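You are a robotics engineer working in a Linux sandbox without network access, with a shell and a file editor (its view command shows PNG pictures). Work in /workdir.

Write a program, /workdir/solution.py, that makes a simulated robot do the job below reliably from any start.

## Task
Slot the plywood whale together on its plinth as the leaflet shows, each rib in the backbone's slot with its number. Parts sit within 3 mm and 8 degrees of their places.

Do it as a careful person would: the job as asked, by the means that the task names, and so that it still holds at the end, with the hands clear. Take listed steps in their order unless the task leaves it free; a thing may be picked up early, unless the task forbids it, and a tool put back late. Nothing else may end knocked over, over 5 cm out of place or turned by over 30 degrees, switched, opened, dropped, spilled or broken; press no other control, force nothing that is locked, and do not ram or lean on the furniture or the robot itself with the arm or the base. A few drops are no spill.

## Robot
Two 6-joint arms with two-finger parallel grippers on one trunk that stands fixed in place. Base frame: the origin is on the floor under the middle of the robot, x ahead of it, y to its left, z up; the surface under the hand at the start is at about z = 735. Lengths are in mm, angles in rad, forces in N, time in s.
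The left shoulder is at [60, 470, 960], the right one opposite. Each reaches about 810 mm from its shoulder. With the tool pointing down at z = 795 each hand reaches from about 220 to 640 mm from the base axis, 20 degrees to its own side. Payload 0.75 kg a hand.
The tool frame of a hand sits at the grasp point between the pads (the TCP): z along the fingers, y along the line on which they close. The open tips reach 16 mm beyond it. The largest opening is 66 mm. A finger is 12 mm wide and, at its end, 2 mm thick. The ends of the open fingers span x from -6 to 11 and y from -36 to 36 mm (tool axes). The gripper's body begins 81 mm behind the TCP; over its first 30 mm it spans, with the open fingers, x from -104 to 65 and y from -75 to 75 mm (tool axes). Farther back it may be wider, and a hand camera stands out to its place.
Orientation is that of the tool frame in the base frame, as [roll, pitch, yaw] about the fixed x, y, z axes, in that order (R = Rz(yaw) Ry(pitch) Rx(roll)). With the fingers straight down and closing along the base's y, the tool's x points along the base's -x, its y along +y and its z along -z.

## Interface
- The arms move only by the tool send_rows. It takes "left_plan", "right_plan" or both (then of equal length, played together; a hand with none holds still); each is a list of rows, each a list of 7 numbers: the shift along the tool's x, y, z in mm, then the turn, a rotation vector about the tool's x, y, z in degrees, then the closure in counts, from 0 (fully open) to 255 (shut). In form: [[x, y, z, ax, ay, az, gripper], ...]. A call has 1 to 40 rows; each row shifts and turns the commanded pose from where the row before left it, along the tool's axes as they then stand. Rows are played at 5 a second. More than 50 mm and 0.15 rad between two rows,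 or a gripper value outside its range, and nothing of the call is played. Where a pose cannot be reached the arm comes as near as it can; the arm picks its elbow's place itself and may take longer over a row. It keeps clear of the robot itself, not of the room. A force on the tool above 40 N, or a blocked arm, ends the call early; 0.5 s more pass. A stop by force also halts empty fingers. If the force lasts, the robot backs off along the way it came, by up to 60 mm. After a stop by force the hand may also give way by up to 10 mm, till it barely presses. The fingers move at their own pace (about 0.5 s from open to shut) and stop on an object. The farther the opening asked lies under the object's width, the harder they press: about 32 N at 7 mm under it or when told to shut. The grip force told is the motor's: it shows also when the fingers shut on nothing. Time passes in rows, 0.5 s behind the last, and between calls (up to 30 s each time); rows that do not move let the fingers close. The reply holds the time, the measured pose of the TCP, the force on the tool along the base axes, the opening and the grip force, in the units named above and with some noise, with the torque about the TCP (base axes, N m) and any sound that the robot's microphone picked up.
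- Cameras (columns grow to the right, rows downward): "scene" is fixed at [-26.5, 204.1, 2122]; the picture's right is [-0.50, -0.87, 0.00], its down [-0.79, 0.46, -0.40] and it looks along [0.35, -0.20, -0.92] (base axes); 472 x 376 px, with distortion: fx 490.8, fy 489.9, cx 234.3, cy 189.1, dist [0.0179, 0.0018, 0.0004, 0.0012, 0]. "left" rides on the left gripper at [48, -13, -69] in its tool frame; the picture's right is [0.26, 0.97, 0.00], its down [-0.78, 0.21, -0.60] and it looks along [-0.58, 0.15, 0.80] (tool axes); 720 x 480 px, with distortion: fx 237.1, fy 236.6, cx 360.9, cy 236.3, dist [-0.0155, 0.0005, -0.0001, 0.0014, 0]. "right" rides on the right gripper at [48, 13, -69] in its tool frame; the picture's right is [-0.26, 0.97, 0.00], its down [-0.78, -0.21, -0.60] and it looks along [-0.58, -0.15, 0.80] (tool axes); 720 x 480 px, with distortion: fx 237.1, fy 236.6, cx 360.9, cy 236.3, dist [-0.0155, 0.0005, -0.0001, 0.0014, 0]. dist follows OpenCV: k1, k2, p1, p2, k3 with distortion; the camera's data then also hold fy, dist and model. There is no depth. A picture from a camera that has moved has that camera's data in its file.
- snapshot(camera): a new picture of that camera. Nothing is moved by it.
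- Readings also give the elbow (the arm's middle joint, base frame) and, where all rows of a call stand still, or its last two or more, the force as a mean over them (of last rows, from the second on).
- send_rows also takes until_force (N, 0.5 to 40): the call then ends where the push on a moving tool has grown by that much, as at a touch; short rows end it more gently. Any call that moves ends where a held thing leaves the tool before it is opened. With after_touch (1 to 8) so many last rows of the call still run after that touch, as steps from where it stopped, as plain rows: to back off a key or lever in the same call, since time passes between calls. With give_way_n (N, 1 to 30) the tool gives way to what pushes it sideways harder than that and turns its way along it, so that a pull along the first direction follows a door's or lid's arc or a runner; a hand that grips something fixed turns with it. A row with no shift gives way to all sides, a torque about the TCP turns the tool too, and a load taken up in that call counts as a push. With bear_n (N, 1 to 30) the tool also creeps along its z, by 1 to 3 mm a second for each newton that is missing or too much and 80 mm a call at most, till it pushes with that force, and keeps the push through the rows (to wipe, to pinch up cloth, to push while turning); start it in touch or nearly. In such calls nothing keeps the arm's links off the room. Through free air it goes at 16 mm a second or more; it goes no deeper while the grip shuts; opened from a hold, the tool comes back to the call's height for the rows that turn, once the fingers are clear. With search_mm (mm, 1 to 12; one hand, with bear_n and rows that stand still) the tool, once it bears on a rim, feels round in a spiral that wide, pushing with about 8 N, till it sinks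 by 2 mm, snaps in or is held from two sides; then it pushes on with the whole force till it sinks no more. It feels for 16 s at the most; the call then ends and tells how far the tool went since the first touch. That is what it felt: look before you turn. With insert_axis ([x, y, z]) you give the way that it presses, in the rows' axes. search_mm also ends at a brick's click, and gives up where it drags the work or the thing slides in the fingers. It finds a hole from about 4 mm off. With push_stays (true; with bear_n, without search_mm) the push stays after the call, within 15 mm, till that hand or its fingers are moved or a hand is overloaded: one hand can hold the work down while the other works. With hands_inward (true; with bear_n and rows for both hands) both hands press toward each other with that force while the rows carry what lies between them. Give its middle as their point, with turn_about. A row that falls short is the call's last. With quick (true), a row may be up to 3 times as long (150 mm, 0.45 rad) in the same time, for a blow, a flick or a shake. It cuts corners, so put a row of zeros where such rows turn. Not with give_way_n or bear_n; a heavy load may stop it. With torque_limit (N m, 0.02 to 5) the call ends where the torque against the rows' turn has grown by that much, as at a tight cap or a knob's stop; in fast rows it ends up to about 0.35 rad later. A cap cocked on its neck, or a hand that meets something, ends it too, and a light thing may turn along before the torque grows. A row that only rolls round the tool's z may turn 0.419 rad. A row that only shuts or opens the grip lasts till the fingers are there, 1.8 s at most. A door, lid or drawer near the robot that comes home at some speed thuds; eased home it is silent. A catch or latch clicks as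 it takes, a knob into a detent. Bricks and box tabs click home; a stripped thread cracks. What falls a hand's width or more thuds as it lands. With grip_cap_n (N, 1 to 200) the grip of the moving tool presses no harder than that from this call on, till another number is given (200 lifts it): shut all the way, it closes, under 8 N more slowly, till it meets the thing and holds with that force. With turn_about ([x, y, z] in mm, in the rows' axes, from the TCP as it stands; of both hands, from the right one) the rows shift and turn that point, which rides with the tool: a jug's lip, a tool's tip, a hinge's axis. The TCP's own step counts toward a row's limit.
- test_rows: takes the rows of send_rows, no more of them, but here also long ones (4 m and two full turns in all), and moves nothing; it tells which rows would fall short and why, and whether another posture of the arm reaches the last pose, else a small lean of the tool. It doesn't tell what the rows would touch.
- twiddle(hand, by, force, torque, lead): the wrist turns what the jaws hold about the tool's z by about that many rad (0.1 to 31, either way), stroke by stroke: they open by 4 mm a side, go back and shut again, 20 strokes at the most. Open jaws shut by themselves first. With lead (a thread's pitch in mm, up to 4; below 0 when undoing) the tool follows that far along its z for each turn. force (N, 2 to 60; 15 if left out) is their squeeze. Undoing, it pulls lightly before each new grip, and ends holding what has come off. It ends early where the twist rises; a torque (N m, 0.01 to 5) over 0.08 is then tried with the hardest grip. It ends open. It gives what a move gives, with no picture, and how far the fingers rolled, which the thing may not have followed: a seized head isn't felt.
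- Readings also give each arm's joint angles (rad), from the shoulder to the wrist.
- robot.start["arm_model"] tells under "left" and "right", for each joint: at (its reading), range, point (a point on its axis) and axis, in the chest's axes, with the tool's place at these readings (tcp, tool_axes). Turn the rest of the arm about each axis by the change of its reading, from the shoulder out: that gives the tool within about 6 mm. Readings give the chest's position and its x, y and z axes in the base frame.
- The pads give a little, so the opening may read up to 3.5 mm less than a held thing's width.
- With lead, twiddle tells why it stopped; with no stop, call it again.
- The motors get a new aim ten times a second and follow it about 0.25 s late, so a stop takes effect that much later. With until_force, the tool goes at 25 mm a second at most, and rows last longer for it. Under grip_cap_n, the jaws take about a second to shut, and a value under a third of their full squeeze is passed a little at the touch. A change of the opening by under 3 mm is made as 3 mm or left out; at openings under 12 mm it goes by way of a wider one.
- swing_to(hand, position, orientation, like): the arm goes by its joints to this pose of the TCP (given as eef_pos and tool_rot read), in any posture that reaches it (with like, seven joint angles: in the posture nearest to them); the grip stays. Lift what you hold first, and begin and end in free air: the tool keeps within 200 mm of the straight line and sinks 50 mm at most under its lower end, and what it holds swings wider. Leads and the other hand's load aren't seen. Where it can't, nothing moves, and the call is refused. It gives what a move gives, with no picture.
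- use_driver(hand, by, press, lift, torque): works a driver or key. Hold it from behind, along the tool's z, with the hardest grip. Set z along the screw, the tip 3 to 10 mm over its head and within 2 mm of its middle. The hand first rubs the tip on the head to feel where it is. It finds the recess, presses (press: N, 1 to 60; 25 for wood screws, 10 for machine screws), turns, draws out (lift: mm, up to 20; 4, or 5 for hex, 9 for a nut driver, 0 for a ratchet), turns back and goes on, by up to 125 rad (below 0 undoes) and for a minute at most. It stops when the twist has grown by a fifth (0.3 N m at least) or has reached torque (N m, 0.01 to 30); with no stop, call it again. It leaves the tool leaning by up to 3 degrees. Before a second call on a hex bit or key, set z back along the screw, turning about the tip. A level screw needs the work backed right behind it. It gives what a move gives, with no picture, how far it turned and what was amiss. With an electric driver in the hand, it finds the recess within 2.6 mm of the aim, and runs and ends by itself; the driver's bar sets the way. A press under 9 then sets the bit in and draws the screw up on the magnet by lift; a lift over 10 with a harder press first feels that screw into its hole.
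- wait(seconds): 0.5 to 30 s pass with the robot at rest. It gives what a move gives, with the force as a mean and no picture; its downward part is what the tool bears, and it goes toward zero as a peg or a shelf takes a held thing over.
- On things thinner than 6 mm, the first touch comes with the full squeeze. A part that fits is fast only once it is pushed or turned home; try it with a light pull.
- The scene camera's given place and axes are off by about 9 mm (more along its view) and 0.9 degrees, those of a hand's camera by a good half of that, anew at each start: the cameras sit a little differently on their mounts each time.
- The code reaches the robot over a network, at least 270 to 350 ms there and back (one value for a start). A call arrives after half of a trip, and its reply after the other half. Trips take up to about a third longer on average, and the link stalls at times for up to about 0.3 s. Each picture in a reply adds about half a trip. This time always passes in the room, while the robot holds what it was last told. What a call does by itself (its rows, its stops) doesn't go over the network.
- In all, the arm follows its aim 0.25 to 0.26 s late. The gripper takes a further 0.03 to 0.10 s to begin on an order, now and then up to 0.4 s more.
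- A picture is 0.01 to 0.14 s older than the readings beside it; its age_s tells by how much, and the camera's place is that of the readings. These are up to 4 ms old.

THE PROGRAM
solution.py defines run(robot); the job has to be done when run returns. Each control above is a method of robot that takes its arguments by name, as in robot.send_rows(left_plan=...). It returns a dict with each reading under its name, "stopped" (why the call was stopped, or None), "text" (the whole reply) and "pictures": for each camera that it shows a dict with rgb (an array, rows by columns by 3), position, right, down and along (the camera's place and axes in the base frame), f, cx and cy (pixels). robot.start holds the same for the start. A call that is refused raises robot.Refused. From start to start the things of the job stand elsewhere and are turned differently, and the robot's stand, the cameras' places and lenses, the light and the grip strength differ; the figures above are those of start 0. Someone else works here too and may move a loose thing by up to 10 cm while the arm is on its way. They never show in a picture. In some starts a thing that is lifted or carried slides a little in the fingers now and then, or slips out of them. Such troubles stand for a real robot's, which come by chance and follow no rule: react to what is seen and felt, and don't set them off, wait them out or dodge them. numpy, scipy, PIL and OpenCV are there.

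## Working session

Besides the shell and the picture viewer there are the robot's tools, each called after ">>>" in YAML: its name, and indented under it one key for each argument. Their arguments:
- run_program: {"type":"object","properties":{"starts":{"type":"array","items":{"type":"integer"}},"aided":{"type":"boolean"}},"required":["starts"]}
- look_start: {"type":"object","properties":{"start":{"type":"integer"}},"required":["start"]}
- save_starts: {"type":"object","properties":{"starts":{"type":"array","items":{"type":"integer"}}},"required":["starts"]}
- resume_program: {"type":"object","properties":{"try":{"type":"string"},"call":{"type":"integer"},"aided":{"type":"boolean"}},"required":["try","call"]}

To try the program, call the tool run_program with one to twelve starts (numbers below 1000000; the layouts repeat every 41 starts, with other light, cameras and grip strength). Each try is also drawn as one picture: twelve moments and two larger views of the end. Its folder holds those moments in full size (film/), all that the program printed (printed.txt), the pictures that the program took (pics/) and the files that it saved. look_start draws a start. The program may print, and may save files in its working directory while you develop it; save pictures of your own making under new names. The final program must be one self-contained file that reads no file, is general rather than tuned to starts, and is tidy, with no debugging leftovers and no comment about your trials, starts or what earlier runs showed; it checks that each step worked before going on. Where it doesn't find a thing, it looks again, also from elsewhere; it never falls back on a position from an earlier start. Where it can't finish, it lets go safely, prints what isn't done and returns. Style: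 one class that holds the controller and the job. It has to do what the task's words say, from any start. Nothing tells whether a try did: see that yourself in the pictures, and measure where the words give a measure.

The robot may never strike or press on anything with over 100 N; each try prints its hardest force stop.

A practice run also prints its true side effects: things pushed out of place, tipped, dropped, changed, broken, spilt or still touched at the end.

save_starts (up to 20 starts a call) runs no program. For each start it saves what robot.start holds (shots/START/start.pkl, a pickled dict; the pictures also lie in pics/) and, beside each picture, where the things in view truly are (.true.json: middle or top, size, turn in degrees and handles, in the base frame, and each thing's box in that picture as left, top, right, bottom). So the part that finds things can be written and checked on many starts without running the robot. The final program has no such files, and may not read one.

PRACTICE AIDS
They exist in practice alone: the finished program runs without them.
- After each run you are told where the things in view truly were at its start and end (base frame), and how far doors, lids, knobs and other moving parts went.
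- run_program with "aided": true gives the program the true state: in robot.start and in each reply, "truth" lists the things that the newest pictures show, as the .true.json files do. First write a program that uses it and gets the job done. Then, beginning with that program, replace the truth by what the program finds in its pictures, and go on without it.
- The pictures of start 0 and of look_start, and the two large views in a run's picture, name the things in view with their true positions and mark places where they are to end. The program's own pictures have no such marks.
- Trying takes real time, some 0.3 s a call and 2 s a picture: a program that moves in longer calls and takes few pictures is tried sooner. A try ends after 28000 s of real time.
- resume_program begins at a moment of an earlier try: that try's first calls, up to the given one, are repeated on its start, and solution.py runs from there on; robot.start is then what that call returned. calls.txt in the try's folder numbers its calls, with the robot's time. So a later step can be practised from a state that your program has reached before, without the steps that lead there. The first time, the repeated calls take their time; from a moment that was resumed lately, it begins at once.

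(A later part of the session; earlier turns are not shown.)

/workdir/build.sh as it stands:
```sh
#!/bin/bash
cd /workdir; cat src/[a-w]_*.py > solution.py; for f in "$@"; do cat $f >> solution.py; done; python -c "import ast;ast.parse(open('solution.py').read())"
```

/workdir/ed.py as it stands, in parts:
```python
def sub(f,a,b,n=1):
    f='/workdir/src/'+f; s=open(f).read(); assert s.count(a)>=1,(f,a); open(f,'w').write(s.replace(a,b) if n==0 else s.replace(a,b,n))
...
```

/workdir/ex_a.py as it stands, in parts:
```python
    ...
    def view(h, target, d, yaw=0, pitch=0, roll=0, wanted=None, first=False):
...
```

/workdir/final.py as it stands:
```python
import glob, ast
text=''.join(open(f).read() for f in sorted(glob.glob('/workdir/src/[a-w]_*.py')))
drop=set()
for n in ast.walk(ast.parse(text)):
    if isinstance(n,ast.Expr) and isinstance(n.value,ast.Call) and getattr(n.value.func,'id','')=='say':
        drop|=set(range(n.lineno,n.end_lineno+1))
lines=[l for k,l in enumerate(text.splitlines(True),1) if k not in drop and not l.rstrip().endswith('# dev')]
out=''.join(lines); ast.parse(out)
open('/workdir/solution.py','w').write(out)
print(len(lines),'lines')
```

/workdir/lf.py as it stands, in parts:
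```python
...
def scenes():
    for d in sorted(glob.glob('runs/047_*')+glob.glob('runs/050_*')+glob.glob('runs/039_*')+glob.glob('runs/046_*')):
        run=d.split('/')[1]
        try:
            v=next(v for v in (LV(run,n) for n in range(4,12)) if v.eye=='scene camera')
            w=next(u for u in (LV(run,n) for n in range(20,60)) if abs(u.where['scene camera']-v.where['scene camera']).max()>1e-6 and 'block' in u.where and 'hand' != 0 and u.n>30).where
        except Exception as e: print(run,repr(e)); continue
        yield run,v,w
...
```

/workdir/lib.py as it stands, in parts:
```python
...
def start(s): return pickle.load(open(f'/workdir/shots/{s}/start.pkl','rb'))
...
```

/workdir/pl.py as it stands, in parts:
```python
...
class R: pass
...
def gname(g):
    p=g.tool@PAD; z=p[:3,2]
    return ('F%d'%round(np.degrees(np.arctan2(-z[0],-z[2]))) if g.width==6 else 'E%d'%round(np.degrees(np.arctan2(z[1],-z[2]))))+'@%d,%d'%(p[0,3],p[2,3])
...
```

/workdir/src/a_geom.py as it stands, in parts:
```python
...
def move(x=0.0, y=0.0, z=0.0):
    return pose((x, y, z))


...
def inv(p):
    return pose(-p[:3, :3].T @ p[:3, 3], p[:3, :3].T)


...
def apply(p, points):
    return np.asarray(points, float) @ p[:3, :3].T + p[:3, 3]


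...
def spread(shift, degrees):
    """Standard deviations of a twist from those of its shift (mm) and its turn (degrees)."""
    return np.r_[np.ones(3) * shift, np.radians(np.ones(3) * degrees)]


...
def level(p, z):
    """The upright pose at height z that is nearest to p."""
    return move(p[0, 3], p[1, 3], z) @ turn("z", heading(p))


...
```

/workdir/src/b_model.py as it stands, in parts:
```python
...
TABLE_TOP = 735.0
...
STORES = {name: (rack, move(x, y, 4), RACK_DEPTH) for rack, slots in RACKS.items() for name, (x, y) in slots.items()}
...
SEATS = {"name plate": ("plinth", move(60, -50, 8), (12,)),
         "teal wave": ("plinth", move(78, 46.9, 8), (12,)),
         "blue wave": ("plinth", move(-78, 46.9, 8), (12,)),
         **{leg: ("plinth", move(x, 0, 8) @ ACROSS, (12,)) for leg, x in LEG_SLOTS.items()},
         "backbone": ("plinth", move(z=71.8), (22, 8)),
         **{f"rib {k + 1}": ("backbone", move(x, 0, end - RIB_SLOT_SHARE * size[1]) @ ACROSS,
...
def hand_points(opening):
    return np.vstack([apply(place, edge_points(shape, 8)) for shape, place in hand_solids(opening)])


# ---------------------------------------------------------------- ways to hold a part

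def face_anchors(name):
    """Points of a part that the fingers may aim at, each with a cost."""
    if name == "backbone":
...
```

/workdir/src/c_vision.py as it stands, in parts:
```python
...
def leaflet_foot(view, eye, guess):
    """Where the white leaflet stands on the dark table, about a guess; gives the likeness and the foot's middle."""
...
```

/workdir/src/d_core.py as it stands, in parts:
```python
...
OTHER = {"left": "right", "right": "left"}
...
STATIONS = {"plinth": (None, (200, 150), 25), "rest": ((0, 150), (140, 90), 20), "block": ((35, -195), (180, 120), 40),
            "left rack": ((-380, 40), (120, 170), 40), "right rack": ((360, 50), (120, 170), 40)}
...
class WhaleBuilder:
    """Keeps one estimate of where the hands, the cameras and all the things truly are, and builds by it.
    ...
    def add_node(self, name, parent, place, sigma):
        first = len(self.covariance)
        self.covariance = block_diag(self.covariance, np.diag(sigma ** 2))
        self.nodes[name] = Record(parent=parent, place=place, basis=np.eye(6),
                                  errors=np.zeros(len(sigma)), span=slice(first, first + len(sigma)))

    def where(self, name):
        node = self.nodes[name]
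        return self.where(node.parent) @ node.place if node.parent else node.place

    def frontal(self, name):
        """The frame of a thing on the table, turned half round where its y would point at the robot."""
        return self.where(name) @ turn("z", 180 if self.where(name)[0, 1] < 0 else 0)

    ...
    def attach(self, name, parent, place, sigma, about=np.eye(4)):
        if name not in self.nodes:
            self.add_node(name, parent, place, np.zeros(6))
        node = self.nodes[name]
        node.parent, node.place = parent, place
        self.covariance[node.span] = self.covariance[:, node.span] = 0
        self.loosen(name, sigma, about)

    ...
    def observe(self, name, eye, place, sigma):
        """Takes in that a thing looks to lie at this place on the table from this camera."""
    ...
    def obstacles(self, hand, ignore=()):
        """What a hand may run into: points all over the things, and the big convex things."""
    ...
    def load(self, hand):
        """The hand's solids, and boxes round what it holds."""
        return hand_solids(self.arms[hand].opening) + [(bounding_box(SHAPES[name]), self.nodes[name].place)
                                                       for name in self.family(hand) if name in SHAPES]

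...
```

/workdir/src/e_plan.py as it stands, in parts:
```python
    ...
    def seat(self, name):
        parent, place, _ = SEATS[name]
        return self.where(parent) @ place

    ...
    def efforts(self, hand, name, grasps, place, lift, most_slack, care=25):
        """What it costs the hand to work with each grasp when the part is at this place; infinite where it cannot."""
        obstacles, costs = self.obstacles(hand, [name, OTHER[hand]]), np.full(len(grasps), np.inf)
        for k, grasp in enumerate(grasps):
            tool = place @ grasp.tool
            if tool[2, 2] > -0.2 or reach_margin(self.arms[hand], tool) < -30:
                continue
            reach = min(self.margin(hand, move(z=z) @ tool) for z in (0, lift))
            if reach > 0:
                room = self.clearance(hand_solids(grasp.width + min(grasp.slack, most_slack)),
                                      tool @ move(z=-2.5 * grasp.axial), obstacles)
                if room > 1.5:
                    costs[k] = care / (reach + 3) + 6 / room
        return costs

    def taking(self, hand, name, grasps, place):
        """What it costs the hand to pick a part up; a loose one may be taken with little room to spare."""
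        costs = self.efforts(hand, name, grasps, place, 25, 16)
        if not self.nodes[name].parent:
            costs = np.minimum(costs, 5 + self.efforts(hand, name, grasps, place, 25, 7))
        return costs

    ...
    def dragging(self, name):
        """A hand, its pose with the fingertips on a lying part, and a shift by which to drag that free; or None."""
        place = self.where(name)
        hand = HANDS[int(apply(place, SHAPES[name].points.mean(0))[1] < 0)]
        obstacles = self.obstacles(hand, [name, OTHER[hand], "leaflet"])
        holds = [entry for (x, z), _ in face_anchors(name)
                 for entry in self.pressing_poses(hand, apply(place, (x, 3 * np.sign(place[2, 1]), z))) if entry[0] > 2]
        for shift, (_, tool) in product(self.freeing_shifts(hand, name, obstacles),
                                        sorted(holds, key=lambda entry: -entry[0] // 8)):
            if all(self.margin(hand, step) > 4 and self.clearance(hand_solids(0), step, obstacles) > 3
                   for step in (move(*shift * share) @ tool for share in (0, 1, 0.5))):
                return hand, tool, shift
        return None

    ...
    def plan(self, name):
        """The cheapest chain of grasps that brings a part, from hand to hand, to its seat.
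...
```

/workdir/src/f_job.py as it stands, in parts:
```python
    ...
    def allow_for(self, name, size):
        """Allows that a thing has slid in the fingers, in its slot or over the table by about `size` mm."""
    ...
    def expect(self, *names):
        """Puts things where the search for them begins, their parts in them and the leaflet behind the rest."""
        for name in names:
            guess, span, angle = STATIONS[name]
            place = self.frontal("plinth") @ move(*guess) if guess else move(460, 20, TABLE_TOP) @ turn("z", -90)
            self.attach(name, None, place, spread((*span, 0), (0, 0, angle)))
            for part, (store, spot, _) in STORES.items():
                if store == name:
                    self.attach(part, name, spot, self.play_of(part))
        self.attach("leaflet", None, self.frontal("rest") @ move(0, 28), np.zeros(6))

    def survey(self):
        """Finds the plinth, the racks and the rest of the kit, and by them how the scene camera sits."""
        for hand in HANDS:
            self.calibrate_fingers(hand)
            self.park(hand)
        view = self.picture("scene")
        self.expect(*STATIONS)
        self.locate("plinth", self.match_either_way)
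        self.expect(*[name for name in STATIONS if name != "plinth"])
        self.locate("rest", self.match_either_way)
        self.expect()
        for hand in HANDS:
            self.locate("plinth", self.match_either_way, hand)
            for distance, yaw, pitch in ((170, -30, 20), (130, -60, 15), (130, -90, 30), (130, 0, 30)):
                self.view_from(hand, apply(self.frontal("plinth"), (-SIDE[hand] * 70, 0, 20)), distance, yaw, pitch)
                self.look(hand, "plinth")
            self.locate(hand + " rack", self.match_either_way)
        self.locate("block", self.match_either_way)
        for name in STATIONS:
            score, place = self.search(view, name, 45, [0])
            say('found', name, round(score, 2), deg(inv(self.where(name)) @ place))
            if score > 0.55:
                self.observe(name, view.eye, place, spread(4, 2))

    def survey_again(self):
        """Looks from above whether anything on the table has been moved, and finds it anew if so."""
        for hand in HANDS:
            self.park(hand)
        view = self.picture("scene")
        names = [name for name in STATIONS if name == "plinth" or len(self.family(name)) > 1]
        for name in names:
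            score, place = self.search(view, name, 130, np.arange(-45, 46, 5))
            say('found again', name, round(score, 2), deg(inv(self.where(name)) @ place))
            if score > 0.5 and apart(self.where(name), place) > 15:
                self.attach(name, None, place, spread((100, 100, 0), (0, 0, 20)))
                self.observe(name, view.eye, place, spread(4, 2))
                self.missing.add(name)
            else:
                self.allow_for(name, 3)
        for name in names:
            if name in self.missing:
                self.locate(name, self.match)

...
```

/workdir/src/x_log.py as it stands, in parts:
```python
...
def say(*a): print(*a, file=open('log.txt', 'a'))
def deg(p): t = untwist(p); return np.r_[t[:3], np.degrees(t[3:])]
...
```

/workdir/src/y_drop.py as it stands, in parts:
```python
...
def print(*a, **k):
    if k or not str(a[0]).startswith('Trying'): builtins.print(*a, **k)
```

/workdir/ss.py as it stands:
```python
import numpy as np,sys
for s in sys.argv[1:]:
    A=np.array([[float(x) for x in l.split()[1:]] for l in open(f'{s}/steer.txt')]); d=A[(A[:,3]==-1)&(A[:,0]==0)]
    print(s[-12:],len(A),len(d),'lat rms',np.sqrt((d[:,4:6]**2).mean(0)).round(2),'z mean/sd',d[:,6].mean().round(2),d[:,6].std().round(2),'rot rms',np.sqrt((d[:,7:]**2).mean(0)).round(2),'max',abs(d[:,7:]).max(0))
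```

View /workdir/v/w.png

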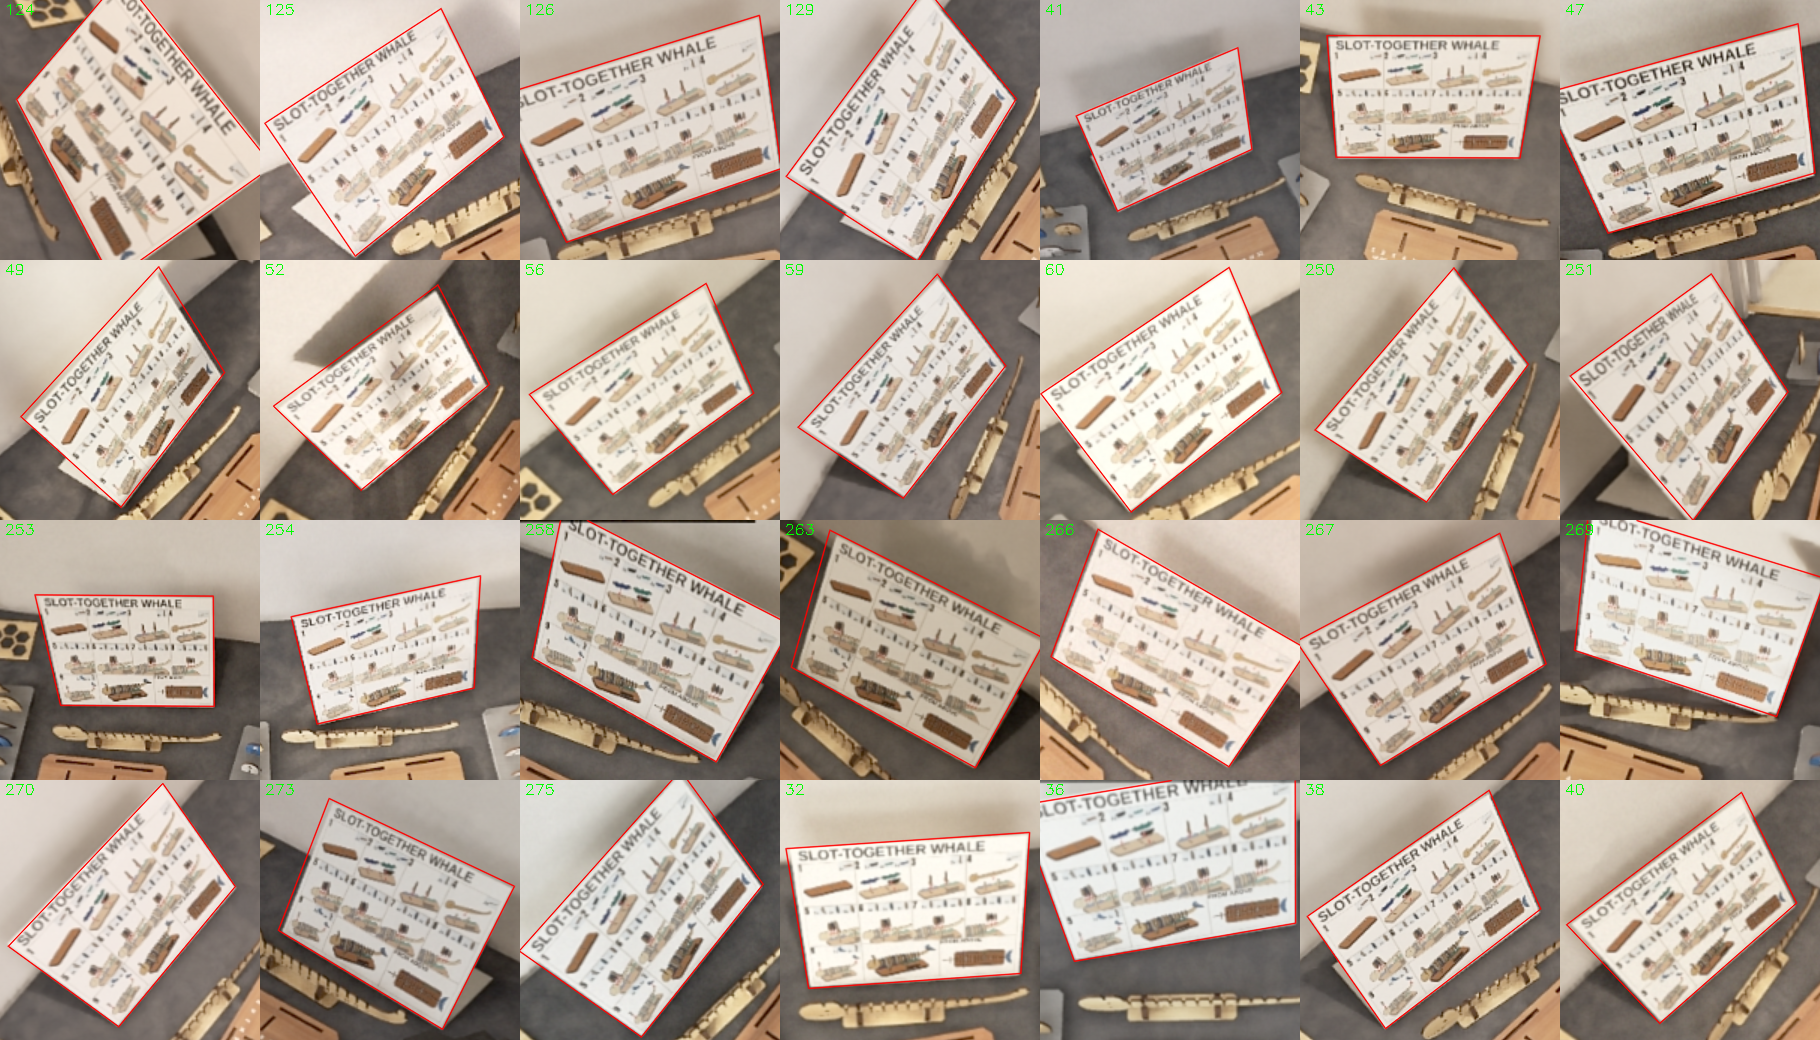

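```bash
cd /workdir; export OMP_NUM_THREADS=1; cat > e_.py <<'EOF'
from ed import *
sub('f_job.py','''        self.attach("leaflet", None, self.frontal("rest") @ move(0, 28), np.zeros(6))
''','''        self.attach("leaflet", None, self.frontal("rest") @ move(0, 40), np.zeros(6))

    def find_leaflet(self, view):
        """Finds the leaflet, which the hands have to keep clear of, in a view from above."""
        score, place = leaflet_foot(view, self.where(view.eye), self.frontal("rest") @ move(0, 95))
        say('leaflet', round(score, 2), deg(place))
        if score > 0.7:
            self.attach("leaflet", None, level(place, TABLE_TOP), np.zeros(6))
''')
sub('f_job.py','''        self.expect()
''','''        self.find_leaflet(view)
''')
sub('f_job.py','''                self.observe(name, view.eye, place, spread(4, 2))

    def survey_again''','''                self.observe(name, view.eye, place, spread(4, 2))
        self.find_leaflet(view)

    def survey_again''')
sub('f_job.py','''                self.allow_for(name, 3)
        for name in names:
''','''                self.allow_for(name, 3)
        self.find_leaflet(view)
        for name in names:
''')
sub('e_plan.py','''self.obstacles(hand, [name, OTHER[hand], "leaflet"])''','''self.obstacles(hand, [name, OTHER[hand]])''')
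sub('e_plan.py','''                    costs[k] = care / (reach + 3) + 6 / room
''','''                    costs[k] = care / (reach + 3) + 6 / room + crowding(tool) / 8
''')
sub('b_model.py','''

# ---------------------------------------------------------------- ways to hold a part
''','''

def crowding(tool):
    """How far the lower end of a hand comes into the space before the trunk, where the robot may hold it back."""
    points = apply(tool, hand_points(66))
    return np.max(180 - points[points[:, 2] < 900, 0], initial=0)


# ---------------------------------------------------------------- ways to hold a part
''')
EOF
python e_.py; grep -n "def likely_places" -A4 src/c_vision.py | head; grep -n "def level" -A5 src/a_geom.py; sed -n '160,182p' src/b_model.py; ./build.sh src/x_log.py
cat > pl2.py <<'EOF'
import pl; from pl import *
import dev
S=pickle.load(open('/tmp/scenes.pkl','rb')); L=pickle.load(open('/tmp/leaf.pkl','rb'))
for run,v,w in S[int(sys.argv[1])::2]:
    s=int(run.split('start')[1])%41; r=R(); r.start=start(0); b=WhaleBuilder(r)
    for n in STATIONS: b.add_node(n,None,level(w[n],735),np.zeros(6))
    b.add_node('leaflet',None,level(L[run],735),np.zeros(6))
    for part,(store,spot,_) in STORES.items(): b.add_node(part,store,spot,np.zeros(6))
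    out=[]
    for name in SEATS:
        chain,turned=b.plan(name)
        if not chain: out.append('!!!'+name); turned=np.eye(4)
        else:
            h,g,_=chain[-1]; c=max(crowding(b.where(name)@chain[0][1].tool),crowding(b.seat(name)@turned@g.tool))
            if c>0 or name in('backbone',) or b.plan_cost>24: out.append(f"{name}:{'>'.join(gname(g) for h,g,_ in chain)} cost {b.plan_cost:.0f}"+(f' crowd {c:.0f}' if c else ''))
        b.nodes[name].parent=SEATS[name][0]; b.nodes[name].place=SEATS[name][1]@turned
        if name=='name plate' and b.where('plinth')[0,3]>480:
            inward=-b.frontal('plinth')[:3,1]; room=(b.where('block')-b.where('plinth'))[:3,3]@inward-102
            b.nodes['plinth'].place=move(*(inward*min(max(room,3),30)))@b.where('plinth')
    print(s,b.where('block')[:2,3].round(),' | '.join(out),flush=True)
EOF
(timeout 500 python pl2.py 0 > /tmp/a.txt 2>&1 & timeout 500 python pl2.py 1 > /tmp/b.txt 2>&1; wait); sort -n /tmp/a.txt /tmp/b.txt | cut -c1-230
```

```text
407:def likely_places(sightings, slabs, name, spot):
408-    """A few places near a spot that cover the sightings well, found by climbing from many random ones."""
409-    def ranked(places, crowding):
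410-        """The places from the best down; each one loses for the better ones close by."""
411-        middles, crowd = (places @ middle)[:, :2, 3], Counter()
107:def level(p, z):
108-    """The upright pose at height z that is nearest to p."""
109-    return move(p[0, 3], p[1, 3], z) @ turn("z", heading(p))
110-
111-
112-DOWN = turn("y", 180)


# A finger as it is, as it masks the hand camera's view, and as it shows there.
JAWS = {(side, kind): (finger(side, material), knuckle(side, reach)) for side in (1, -1)
        for kind, material, reach in (("solid", HIDDEN, 32), ("mask", HIDDEN, 68), ("shown", BLACK, 68))}
PALM = [block(-32, 32, -75, 75, -120, -78), block(-106, -30, -28, 28, -158, -88),
        block(30, 66, -26, 26, -100, -58), block(-36, 36, -36, 36, -235, -120)]
PAD = move(2.5, 0, 8)


def jaws(opening, kind):
    return [(shape, move(y=side * opening / 2)) for side in (1, -1) for shape in JAWS[side, kind]]


def hand_solids(opening, kind="solid"):
    return jaws(opening, kind) + [(shape, np.eye(4)) for shape in PALM]


@lru_cache(maxsize=64)
def hand_points(opening):
    return np.vstack([apply(place, edge_points(shape, 8)) for shape, place in hand_solids(opening)])


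0 [284. -81.] backbone:E45@-76,31 cost 11
1 [342.  11.] backbone:E54@-76,30 cost 12
2 [ 294. -142.] backbone:F-45@-133,29 cost 12
2 [ 294. -145.] backbone:F-45@-133,29 cost 12
3 [332. -79.] backbone:E45@-100,31 cost 15
6 [288. -28.] backbone:E36@-76,32 cost 10
6 [289. -29.] backbone:E36@-76,32 cost 10
8 [224. -58.] backbone:F0@-64,15 cost 3 | fluke:E78@0,0 cost 7 crowd 13
11 [328.  39.] backbone:E25@-52,33 cost 10
15 [293. -79.] backbone:F-15@-67,19 cost 7
18 [ 304. -158.] backbone:E36@-76,32 cost 10
19 [ 276. -153.] backbone:E45@-76,31 cost 12
```

```bash
cd /workdir; export OMP_NUM_THREADS=1; tail -3 /tmp/a.txt /tmp/b.txt | cut -c1-200; sed -i 's/def crowding(tool)/def intrusion(tool)/' src/b_model.py; sed -i 's/crowding(tool)/intrusion(tool)/' src/e_plan.py; sed -i 's/crowding(/intrusion(/g' pl2.py; ./build.sh src/x_log.py; python -c "
import pickle; print(len(pickle.load(open('/tmp/leaf.pkl','rb'))))"; free -m
```

```text
28
               total        used        free      shared  buff/cache   available
Mem:            3984         439        3308          13         531        3544
Swap:              0           0           0tail: option used in invalid context -- 3
```

```bash
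cd /workdir; export OMP_NUM_THREADS=1; sed -i 's/S\[int(sys.argv\[1\])::2\]/[S[int(k)] for k in sys.argv[1:]]/' pl2.py; time (python pl2.py 24 > /tmp/a.txt 2>&1 & python pl2.py 26 > /tmp/b.txt 2>&1; wait); cat /tmp/a.txt /tmp/b.txt | cut -c1-200
```

```text
32 [ 331. -151.] backbone:E54@-28,30 cost 16
38 [ 228. -122.] backbone:F30@-41,6 cost 5 | fluke:E84@-1,-1 cost 6 crowd 16
real	1m42.661s
user	2m55.047s
sys	0m0.280s
```

```bash
cd /workdir; export OMP_NUM_THREADS=1; cat > t_.py <<'EOF'
from pl import *
S=pickle.load(open('/tmp/scenes.pkl','rb')); L=pickle.load(open('/tmp/leaf.pkl','rb'))
r=R(); r.start=start(0); b=WhaleBuilder(r)
for run,v,w in S[int(sys.argv[1])::2]:
    for n in STATIONS: b.attach(n,None,level(w[n],735),np.zeros(6))
    for part,(store,spot,_) in STORES.items(): b.attach(part,store,spot,np.zeros(6))
    out=[]
    for name,h in (('hind leg','right'),('front leg','left'),('rib 4','left'),('rib 8','right')):
        row=[]
        for p in (level(L[run],735),move(900)@level(L[run],735)):
            b.attach('leaflet',None,p,np.zeros(6)); c=b.taking(h,name,b.grasps[name][::3],b.where(name)); row.append(np.isfinite(c).sum())
        q=deg(inv(L[run])@b.where(name))
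        out.append(f'{name} {row[0]}/{row[1]} ({q[0]:.0f},{q[1]:.0f})')
    print(int(run.split('start')[1])%41,' | '.join(out),flush=True)
EOF
time (python t_.py 0 > /tmp/a.txt 2>&1 & python t_.py 1 > /tmp/b.txt 2>&1; wait); sort -n /tmp/a.txt /tmp/b.txt | cut -c1-200
```

```text
0 hind leg 41/41 (339,-102) | front leg 2/2 (-378,58) | rib 4 40/40 (-353,-8) | rib 8 42/42 (289,-152)
1 hind leg 23/23 (286,-148) | front leg 48/48 (-460,-96) | rib 4 53/53 (-411,-148) | rib 8 44/44 (243,-204)
2 hind leg 43/43 (385,-195) | front leg 57/57 (-318,-46) | rib 4 53/53 (-304,-116) | rib 8 43/43 (337,-247)
2 hind leg 43/43 (387,-189) | front leg 57/57 (-315,-40) | rib 4 53/53 (-302,-109) | rib 8 42/42 (340,-242)
3 hind leg 15/15 (444,6) | front leg 4/4 (-341,-3) | rib 4 30/30 (-297,-58) | rib 8 21/21 (377,-19)
4 hind leg 4/4 (346,-35) | front leg 3/3 (-387,-127) | rib 4 29/29 (-329,-169) | rib 8 21/21 (307,-94)
5 hind leg 2/2 (337,13) | front leg 11/11 (-413,-95) | rib 4 35/35 (-355,-135) | rib 8 6/6 (302,-49)
6 hind leg 51/51 (358,-68) | front leg 41/41 (-326,-28) | rib 4 50/50 (-295,-92) | rib 8 49/49 (311,-122)
6 hind leg 51/51 (362,-74) | front leg 41/41 (-325,-34) | rib 4 50/50 (-294,-97) | rib 8 49/49 (315,-127)
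7 hind leg 3/3 (383,-111) | front leg 1/1 (-383,35) | rib 4 2/2 (-341,-23) | rib 8 4/4 (324,-151)
8 hind leg 52/52 (296,-96) | front leg 58/59 (-439,30) | rib 4 45/45 (-402,-31) | rib 8 44/44 (246,-147)
8 hind leg 52/52 (303,-99) | front leg 57/59 (-434,26) | rib 4 45/45 (-397,-35) | rib 8 44/44 (253,-150)
11 hind leg 3/3 (396,78) | front leg 25/25 (-331,-144) | rib 4 44/44 (-276,-188) | rib 8 28/28 (369,12)
12 hind leg 3/3 (368,-5) | front leg 1/1 (-396,-66) | rib 4 1/1 (-344,-113) | rib 8 6/6 (336,-69)
15 hind leg 4/4 (429,48) | front leg 60/60 (-365,-143) | rib 4 53/53 (-303,-178) | rib 8 21/21 (381,-4)
17 hind leg 2/2 (333,-115) | front leg 3/3 (-379,-35) | rib 4 34/34 (-339,-94) | rib 8 4/4 (289,-170)
18 hind leg 44/44 (437,24) | front leg 48/48 (-315,-142) | rib 4 49/49 (-258,-185) | rib 8 44/44 (387,-26)
19 hind leg 37/37 (384,-86) | front leg 16/16 (-411,62) | rib 4 21/21 (-360,13) | rib 8 44/44 (321,-119)
20 hind leg 27/27 (238,-154) | front leg 4/4 (-500,46) | rib 4 35/35 (-451,-5) | rib 8 44/44 (198,-212)
21 hind leg 52/52 (358,-91) | front leg 3/3 (-409,-54) | rib 4 18/18 (-355,-101) | rib 8 47/47 (312,-146)
23 hind leg 3/3 (362,-14) | front leg 4/4 (-346,-23) | rib 4 41/41 (-306,-81) | rib 8 21/21 (323,-73)
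24 hind leg 45/45 (403,-103) | front leg 2/2 (-409,-30) | rib 4 40/40 (-357,-77) | rib 8 39/39 (352,-152)
27 hind leg 40/40 (291,-79) | front leg 4/4 (-411,-61) | rib 4 35/35 (-372,-120) | rib 8 52/52 (262,-144)
29 hind leg 40/40 (299,-167) | front leg 39/39 (-426,-48) | rib 4 38/38 (-375,-98) | rib 8 49/49 (251,-220)
32 hind leg 3/3 (354,34) | front leg 3/3 (-402,17) | rib 4 19/19 (-345,-25) | rib 8 6/6 (302,-15)
36 hind leg 5/5 (353,-93) | front leg 38/38 (-333,-68) | rib 4 50/50 (-297,-129) | rib 8 25/25 (309,-148)
38 hind leg 59/59 (438,14) | front leg 50/50 (-391,-48) | rib 4 51/51 (-331,-86) | rib 8 50/53 (383,-31)
40 hind leg 29/29 (369,28) | front leg 44/44 (-408,-68) | rib 4 45/45 (-345,-100) | rib 8 37/37 (333,-33)
real	0m41.840s
user	1m13.946s
sys	0m0.206s
```

```bash
cd /workdir; export OMP_NUM_THREADS=1; timeout 500 python fake.py 3 2>&1 | tail -4 | cut -c1-200; cp -r src old/src_051; python final.py; cp solution.py old/final_051.py; diff old/final_047.py solution.py
```

```text
/tmp/fk3 994 430 lat rms [0.51 0.48] z mean/sd 0.34 1.2 rot rms [0.29 0.31 0.16] max [0.99 1.17 0.57]
The whale is built.
calls 1242 looks [310]
2198 lines
452c452,454
< SHAPES["leaflet"] = slab(box(-280, 280, 0, 304), -100, 0, HIDDEN, HIDDEN, (), turn("x", 60))
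---
> LEAFLET_WIDTH = 430
> SHAPES["leaflet"] = slab(box(-LEAFLET_WIDTH / 2 - 15, LEAFLET_WIDTH / 2 + 15, 0, 304), -100, 0, HIDDEN, HIDDEN, (),
>                          move(y=-12) @ turn("x", 60))
515a518,523
> def intrusion(tool):
>     """How far the lower end of a hand comes into the space before the trunk, where the robot may hold it back."""
>     points = apply(tool, hand_points(66))
>     return np.max(180 - points[points[:, 2] < 900, 0], initial=0)
> 
> 
906a915,928
> def leaflet_foot(view, eye, guess):
>     """Where the white leaflet stands on the dark table, about a guess; gives the likeness and the foot's middle."""
>     cell, half, fits = 3, np.array([130, 35]), []
>     model = np.pad(np.ones((4, round(LEAFLET_WIDTH / cell)), "f4"), ((4, 0), (10, 10)))
>     for angle in np.arange(-21, 22, 1.5):
>         plane = guess @ turn("z", angle)
>         white = flattened(view, inv(eye) @ plane, half, cell)[0].min(2)
>         _, score, _, at = cv2.minMaxLoc(cv2.matchTemplate(white, model, cv2.TM_CCOEFF))
>         met = white[at[1]:at[1] + model.shape[0], at[0]:at[0] + model.shape[1]]
>         middle = plane @ move(*(at + (np.array(model.shape[::-1]) - 1) / 2 - half) * cell)
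>         fits.append((score, np.corrcoef(met.ravel(), model.ravel())[0, 1], middle))
>     return best_of(fits)[1:]
> 
> 
1433c1455
<                     costs[k] = care / (reach + 3) + 6 / room
---
>                     costs[k] = care / (reach + 3) + 6 / room + intrusion(tool) / 8
1517c1539
<         obstacles = self.obstacles(hand, [name, OTHER[hand], "leaflet"])
---
>         obstacles = self.obstacles(hand, [name, OTHER[hand]])
1728c1750,1756
<         self.attach("leaflet", None, self.frontal("rest") @ move(0, 28), np.zeros(6))
---
>         self.attach("leaflet", None, self.frontal("rest") @ move(0, 40), np.zeros(6))
> 
>     def find_leaflet(self, view):
>         """Finds the leaflet, which the hands have to keep clear of, in a view from above."""
>         score, place = leaflet_foot(view, self.where(view.eye), self.frontal("rest") @ move(0, 95))
>         if score > 0.7:
>             self.attach("leaflet", None, level(place, TABLE_TOP), np.zeros(6))
1740c1768
<         self.expect()
---
>         self.find_leaflet(view)
1751a1780
>         self.find_leaflet(view)
1766a1796
>         self.find_leaflet(view)
```

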